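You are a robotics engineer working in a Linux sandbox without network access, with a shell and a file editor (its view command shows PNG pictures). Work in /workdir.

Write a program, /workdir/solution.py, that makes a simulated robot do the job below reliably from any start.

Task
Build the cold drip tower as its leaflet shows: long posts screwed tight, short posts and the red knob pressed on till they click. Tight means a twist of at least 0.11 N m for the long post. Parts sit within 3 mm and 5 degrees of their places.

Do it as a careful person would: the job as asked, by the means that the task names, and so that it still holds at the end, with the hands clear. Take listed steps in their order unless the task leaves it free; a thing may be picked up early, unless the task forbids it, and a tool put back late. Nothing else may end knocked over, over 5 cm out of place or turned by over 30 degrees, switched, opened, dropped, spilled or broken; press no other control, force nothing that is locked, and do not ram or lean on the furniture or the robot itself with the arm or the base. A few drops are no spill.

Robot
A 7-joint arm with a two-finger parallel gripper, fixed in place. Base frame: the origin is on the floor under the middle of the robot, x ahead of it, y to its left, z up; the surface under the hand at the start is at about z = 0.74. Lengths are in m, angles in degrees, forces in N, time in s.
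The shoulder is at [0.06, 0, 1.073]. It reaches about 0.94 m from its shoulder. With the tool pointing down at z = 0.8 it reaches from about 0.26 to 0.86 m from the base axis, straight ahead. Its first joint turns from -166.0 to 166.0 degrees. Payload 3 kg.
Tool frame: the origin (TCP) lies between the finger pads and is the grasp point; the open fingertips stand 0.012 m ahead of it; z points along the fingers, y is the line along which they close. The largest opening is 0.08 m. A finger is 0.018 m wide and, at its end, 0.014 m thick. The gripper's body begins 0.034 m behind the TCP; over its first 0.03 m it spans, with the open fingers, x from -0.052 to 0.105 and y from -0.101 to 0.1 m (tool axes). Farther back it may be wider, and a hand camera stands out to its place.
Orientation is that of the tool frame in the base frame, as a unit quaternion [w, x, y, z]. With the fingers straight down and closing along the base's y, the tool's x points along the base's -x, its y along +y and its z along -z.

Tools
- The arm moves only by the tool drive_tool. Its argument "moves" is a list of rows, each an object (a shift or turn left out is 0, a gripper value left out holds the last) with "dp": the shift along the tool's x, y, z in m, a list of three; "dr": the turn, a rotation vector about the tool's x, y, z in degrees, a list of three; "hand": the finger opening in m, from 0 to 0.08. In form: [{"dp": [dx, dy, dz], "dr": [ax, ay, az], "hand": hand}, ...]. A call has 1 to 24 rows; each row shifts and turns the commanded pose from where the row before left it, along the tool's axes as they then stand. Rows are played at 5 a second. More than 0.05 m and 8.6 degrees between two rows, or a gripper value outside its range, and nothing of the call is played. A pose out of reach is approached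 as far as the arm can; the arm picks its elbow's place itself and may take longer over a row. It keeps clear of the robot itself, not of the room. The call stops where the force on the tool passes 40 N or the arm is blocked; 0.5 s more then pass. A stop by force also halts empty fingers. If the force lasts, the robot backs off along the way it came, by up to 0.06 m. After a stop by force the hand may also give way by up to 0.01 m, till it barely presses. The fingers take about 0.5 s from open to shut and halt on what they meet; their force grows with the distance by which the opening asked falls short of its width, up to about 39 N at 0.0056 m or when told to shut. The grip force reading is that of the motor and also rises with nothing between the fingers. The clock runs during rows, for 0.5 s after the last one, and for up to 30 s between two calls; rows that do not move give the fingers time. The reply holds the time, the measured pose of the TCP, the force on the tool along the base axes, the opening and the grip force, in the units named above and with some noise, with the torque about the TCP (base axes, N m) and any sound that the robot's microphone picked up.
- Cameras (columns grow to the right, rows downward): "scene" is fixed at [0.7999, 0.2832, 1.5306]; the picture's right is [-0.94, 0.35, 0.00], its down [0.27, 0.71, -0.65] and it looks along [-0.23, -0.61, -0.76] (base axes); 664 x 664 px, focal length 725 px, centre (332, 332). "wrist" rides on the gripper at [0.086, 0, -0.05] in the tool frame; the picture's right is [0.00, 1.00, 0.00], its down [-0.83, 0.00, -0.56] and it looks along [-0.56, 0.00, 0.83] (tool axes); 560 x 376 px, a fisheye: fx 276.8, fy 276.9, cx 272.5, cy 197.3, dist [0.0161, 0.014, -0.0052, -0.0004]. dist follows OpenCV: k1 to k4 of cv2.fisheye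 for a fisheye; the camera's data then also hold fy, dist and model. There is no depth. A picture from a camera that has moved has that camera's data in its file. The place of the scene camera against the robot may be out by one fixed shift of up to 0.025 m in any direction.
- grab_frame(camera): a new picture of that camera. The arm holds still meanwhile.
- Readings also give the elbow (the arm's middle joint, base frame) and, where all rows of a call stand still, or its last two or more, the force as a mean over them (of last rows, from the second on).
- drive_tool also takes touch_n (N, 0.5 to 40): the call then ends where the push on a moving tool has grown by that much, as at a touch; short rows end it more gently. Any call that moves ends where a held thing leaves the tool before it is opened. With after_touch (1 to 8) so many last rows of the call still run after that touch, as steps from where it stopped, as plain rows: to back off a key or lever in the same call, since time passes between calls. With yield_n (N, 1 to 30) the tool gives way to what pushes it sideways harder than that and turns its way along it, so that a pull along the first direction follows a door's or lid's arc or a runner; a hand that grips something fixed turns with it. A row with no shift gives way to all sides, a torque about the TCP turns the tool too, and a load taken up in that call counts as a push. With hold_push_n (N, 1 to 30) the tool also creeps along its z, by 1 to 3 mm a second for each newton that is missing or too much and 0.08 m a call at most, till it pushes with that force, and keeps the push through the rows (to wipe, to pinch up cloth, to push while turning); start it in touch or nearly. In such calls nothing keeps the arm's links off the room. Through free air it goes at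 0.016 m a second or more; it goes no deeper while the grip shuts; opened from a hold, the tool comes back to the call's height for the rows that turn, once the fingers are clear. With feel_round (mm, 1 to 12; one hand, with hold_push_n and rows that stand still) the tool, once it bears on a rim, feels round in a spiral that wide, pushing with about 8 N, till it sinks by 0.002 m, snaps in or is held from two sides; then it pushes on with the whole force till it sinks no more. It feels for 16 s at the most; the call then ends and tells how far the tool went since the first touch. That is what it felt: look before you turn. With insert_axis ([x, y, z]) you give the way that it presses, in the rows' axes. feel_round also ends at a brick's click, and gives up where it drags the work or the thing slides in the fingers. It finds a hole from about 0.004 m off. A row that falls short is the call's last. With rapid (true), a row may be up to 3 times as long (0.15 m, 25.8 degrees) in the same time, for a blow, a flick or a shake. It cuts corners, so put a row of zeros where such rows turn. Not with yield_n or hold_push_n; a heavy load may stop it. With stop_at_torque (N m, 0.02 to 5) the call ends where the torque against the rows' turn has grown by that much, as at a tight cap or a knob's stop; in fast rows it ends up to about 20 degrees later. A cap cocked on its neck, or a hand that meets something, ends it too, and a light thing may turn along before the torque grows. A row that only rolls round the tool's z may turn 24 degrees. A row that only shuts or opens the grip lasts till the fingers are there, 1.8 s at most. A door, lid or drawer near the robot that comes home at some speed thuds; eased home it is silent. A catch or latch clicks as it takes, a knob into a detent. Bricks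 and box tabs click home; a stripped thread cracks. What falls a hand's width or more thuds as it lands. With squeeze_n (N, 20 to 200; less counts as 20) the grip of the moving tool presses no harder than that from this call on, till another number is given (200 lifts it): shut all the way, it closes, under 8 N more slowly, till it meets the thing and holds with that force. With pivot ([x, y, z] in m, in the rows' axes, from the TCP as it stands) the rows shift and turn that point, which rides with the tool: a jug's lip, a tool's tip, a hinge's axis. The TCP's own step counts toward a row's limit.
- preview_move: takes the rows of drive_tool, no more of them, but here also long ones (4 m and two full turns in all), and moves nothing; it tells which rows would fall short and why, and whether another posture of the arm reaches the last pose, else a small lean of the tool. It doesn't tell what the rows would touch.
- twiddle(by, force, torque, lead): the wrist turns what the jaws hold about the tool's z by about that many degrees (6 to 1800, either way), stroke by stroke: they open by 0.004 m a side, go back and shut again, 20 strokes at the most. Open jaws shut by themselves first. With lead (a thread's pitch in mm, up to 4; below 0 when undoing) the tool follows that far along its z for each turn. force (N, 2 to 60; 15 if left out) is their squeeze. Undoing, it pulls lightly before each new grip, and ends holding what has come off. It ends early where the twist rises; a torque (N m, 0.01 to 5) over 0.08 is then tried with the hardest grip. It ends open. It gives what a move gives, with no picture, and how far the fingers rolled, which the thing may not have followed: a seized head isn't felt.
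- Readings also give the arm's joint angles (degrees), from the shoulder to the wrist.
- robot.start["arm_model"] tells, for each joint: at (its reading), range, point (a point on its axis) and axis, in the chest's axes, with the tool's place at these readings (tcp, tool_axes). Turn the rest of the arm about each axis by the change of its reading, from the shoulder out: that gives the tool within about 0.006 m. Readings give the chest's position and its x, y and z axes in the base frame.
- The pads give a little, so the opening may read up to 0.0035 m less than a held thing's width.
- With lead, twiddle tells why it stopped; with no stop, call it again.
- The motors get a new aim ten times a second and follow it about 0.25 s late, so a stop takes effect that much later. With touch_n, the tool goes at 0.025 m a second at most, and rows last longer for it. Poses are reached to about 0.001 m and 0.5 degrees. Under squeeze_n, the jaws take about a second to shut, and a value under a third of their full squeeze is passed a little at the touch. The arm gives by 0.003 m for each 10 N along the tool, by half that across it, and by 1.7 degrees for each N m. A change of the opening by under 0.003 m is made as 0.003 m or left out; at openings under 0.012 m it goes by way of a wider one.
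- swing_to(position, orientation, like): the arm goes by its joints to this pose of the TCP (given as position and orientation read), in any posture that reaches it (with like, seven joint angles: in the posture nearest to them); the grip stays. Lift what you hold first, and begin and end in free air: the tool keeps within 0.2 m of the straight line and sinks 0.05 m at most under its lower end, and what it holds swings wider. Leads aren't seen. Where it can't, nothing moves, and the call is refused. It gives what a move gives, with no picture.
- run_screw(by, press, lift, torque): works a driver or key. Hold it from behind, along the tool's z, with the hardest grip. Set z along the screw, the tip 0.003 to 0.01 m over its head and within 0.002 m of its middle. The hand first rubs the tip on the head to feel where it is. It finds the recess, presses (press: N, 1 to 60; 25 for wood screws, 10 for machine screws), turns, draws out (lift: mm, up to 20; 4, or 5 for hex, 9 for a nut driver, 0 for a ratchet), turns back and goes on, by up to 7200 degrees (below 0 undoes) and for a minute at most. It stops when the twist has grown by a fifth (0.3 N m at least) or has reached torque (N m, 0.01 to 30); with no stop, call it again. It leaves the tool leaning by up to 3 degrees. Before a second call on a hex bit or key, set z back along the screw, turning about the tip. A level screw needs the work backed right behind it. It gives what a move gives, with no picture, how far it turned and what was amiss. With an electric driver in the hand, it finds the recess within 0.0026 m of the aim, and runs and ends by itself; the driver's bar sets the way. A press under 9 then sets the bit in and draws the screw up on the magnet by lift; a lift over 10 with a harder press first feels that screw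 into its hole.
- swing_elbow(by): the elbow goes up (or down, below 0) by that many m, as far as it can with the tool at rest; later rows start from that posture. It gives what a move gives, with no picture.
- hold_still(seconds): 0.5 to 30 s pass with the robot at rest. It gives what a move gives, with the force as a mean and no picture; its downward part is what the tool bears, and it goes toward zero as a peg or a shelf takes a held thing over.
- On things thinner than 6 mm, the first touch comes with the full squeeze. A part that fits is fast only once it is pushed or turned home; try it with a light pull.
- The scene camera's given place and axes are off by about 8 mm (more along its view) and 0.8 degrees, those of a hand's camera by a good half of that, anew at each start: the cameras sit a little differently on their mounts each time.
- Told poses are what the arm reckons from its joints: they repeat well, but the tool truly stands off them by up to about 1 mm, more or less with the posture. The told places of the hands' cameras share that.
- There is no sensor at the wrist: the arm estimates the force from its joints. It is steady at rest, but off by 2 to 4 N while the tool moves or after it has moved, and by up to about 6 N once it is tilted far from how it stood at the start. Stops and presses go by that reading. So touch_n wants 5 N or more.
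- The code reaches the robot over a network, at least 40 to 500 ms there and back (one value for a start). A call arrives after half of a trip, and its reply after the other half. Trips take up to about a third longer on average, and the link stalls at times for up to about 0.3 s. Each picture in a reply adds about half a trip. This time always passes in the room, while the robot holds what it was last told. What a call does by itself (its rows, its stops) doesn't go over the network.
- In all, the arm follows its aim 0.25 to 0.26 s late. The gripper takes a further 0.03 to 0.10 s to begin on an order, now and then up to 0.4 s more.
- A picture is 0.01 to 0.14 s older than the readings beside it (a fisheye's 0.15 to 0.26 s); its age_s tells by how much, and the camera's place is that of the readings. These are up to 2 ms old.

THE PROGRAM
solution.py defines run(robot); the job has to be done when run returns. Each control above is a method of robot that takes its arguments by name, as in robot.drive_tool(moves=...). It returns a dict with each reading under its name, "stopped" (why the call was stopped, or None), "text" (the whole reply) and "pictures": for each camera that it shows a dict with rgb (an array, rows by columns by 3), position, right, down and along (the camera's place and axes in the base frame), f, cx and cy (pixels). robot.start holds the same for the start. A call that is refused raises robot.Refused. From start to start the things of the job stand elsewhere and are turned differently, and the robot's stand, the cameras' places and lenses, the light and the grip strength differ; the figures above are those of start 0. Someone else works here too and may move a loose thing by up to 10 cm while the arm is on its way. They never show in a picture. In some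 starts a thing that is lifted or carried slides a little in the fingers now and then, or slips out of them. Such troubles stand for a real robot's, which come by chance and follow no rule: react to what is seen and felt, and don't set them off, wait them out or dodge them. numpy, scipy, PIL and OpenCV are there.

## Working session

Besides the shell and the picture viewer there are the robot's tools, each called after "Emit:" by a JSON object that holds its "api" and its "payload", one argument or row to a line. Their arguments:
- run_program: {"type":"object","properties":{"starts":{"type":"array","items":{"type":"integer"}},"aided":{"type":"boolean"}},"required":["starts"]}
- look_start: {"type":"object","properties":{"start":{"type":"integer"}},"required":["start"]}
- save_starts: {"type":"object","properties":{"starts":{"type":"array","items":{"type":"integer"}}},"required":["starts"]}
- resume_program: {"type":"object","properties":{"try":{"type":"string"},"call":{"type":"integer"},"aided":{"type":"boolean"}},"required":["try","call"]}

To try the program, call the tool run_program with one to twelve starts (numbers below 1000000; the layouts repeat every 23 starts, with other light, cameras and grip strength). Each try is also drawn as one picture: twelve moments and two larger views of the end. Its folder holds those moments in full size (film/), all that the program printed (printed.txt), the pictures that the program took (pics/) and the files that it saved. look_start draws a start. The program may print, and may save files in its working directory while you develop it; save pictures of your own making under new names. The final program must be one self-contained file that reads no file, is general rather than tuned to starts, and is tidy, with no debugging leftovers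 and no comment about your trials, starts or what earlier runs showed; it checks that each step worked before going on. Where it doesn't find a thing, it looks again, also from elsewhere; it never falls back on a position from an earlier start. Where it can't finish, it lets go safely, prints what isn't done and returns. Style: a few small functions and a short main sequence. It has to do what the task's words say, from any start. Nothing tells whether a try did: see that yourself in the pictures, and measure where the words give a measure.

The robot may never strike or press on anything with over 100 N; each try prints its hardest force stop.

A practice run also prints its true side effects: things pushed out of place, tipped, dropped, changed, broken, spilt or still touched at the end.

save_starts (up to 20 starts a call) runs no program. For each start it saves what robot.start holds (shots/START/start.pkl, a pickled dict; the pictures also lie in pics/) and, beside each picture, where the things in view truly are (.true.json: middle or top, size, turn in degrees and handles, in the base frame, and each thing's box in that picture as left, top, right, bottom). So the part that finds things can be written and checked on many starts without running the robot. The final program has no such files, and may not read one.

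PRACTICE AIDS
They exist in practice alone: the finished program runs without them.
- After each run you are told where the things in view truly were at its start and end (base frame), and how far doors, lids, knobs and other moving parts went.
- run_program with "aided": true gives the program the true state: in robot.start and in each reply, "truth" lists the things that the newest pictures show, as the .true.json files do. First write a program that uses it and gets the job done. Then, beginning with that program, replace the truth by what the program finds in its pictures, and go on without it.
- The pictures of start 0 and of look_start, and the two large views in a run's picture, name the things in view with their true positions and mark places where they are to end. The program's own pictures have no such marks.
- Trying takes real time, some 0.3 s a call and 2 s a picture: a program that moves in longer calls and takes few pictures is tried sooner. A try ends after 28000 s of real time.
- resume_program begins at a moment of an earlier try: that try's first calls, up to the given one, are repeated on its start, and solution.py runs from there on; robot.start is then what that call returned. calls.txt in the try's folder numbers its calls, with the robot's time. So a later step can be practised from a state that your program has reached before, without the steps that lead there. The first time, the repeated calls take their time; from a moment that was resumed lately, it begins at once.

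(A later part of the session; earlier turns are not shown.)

View /tmp/ends.jpg

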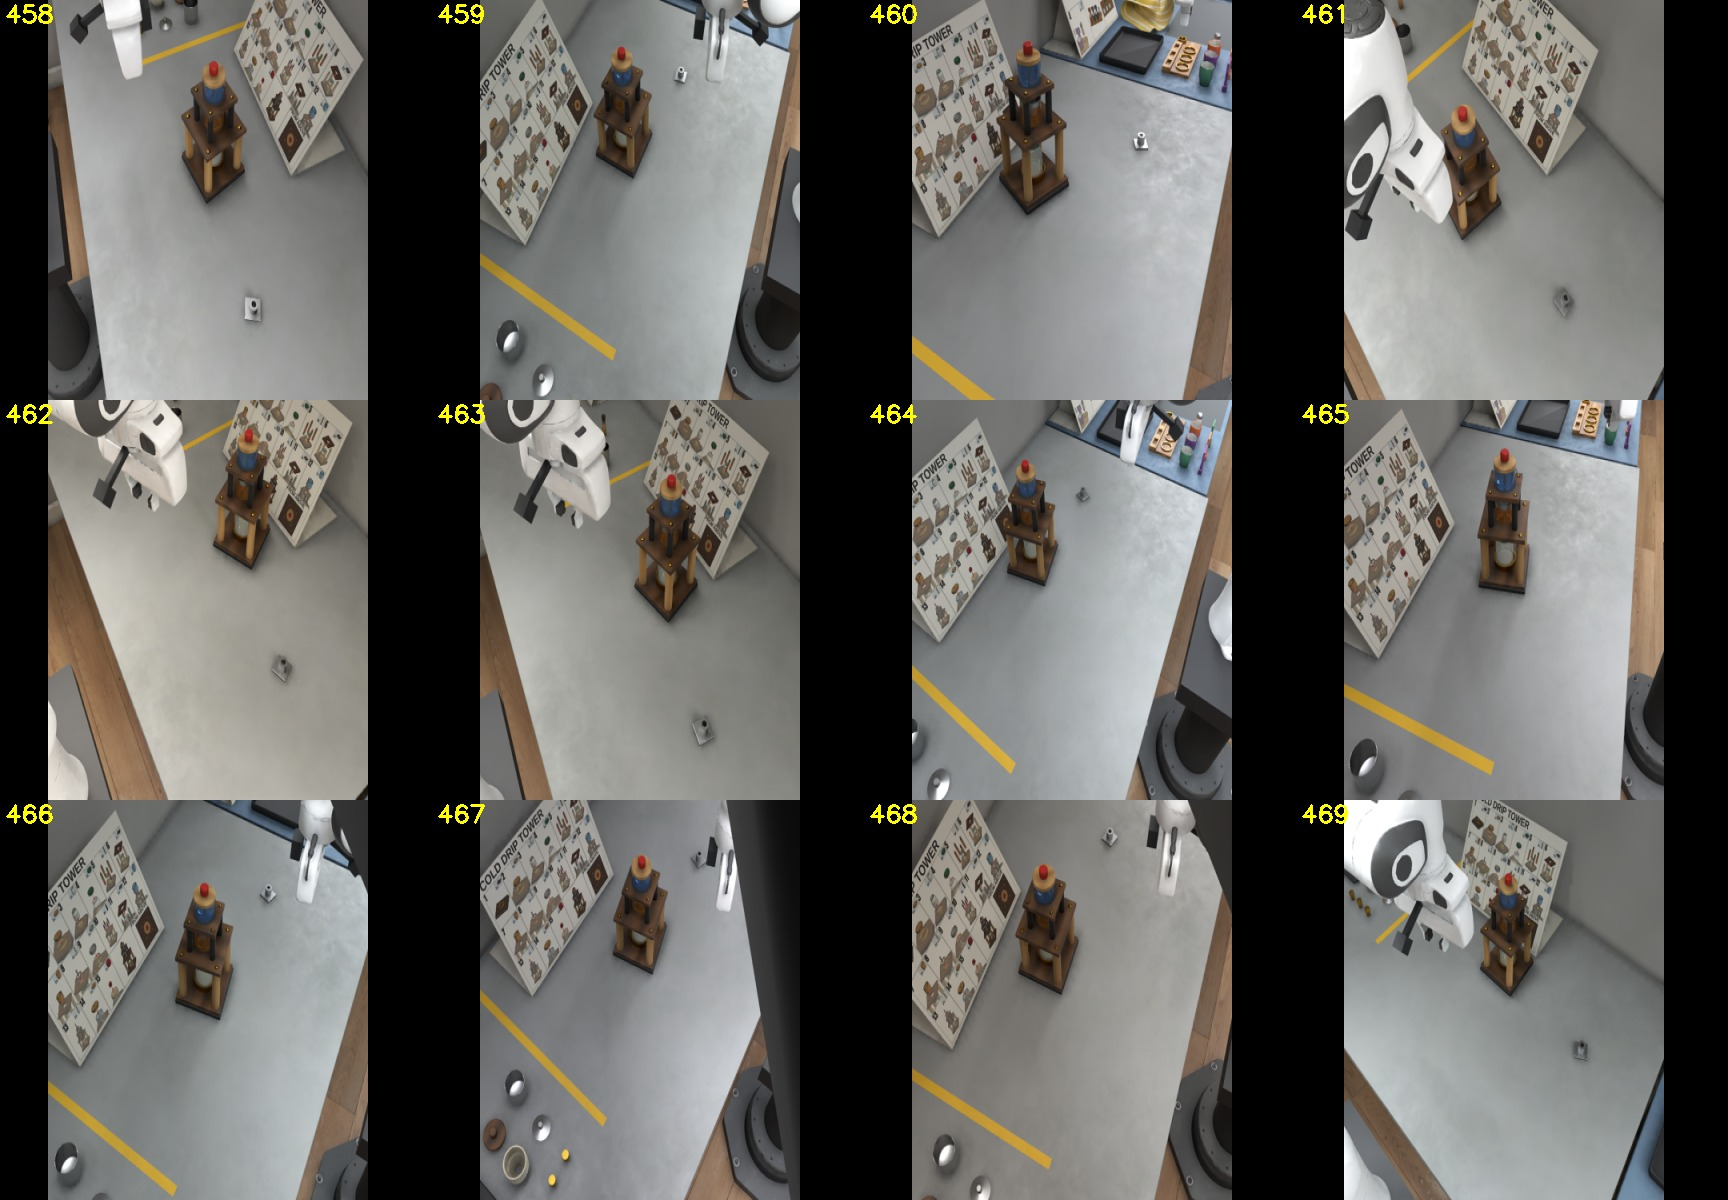

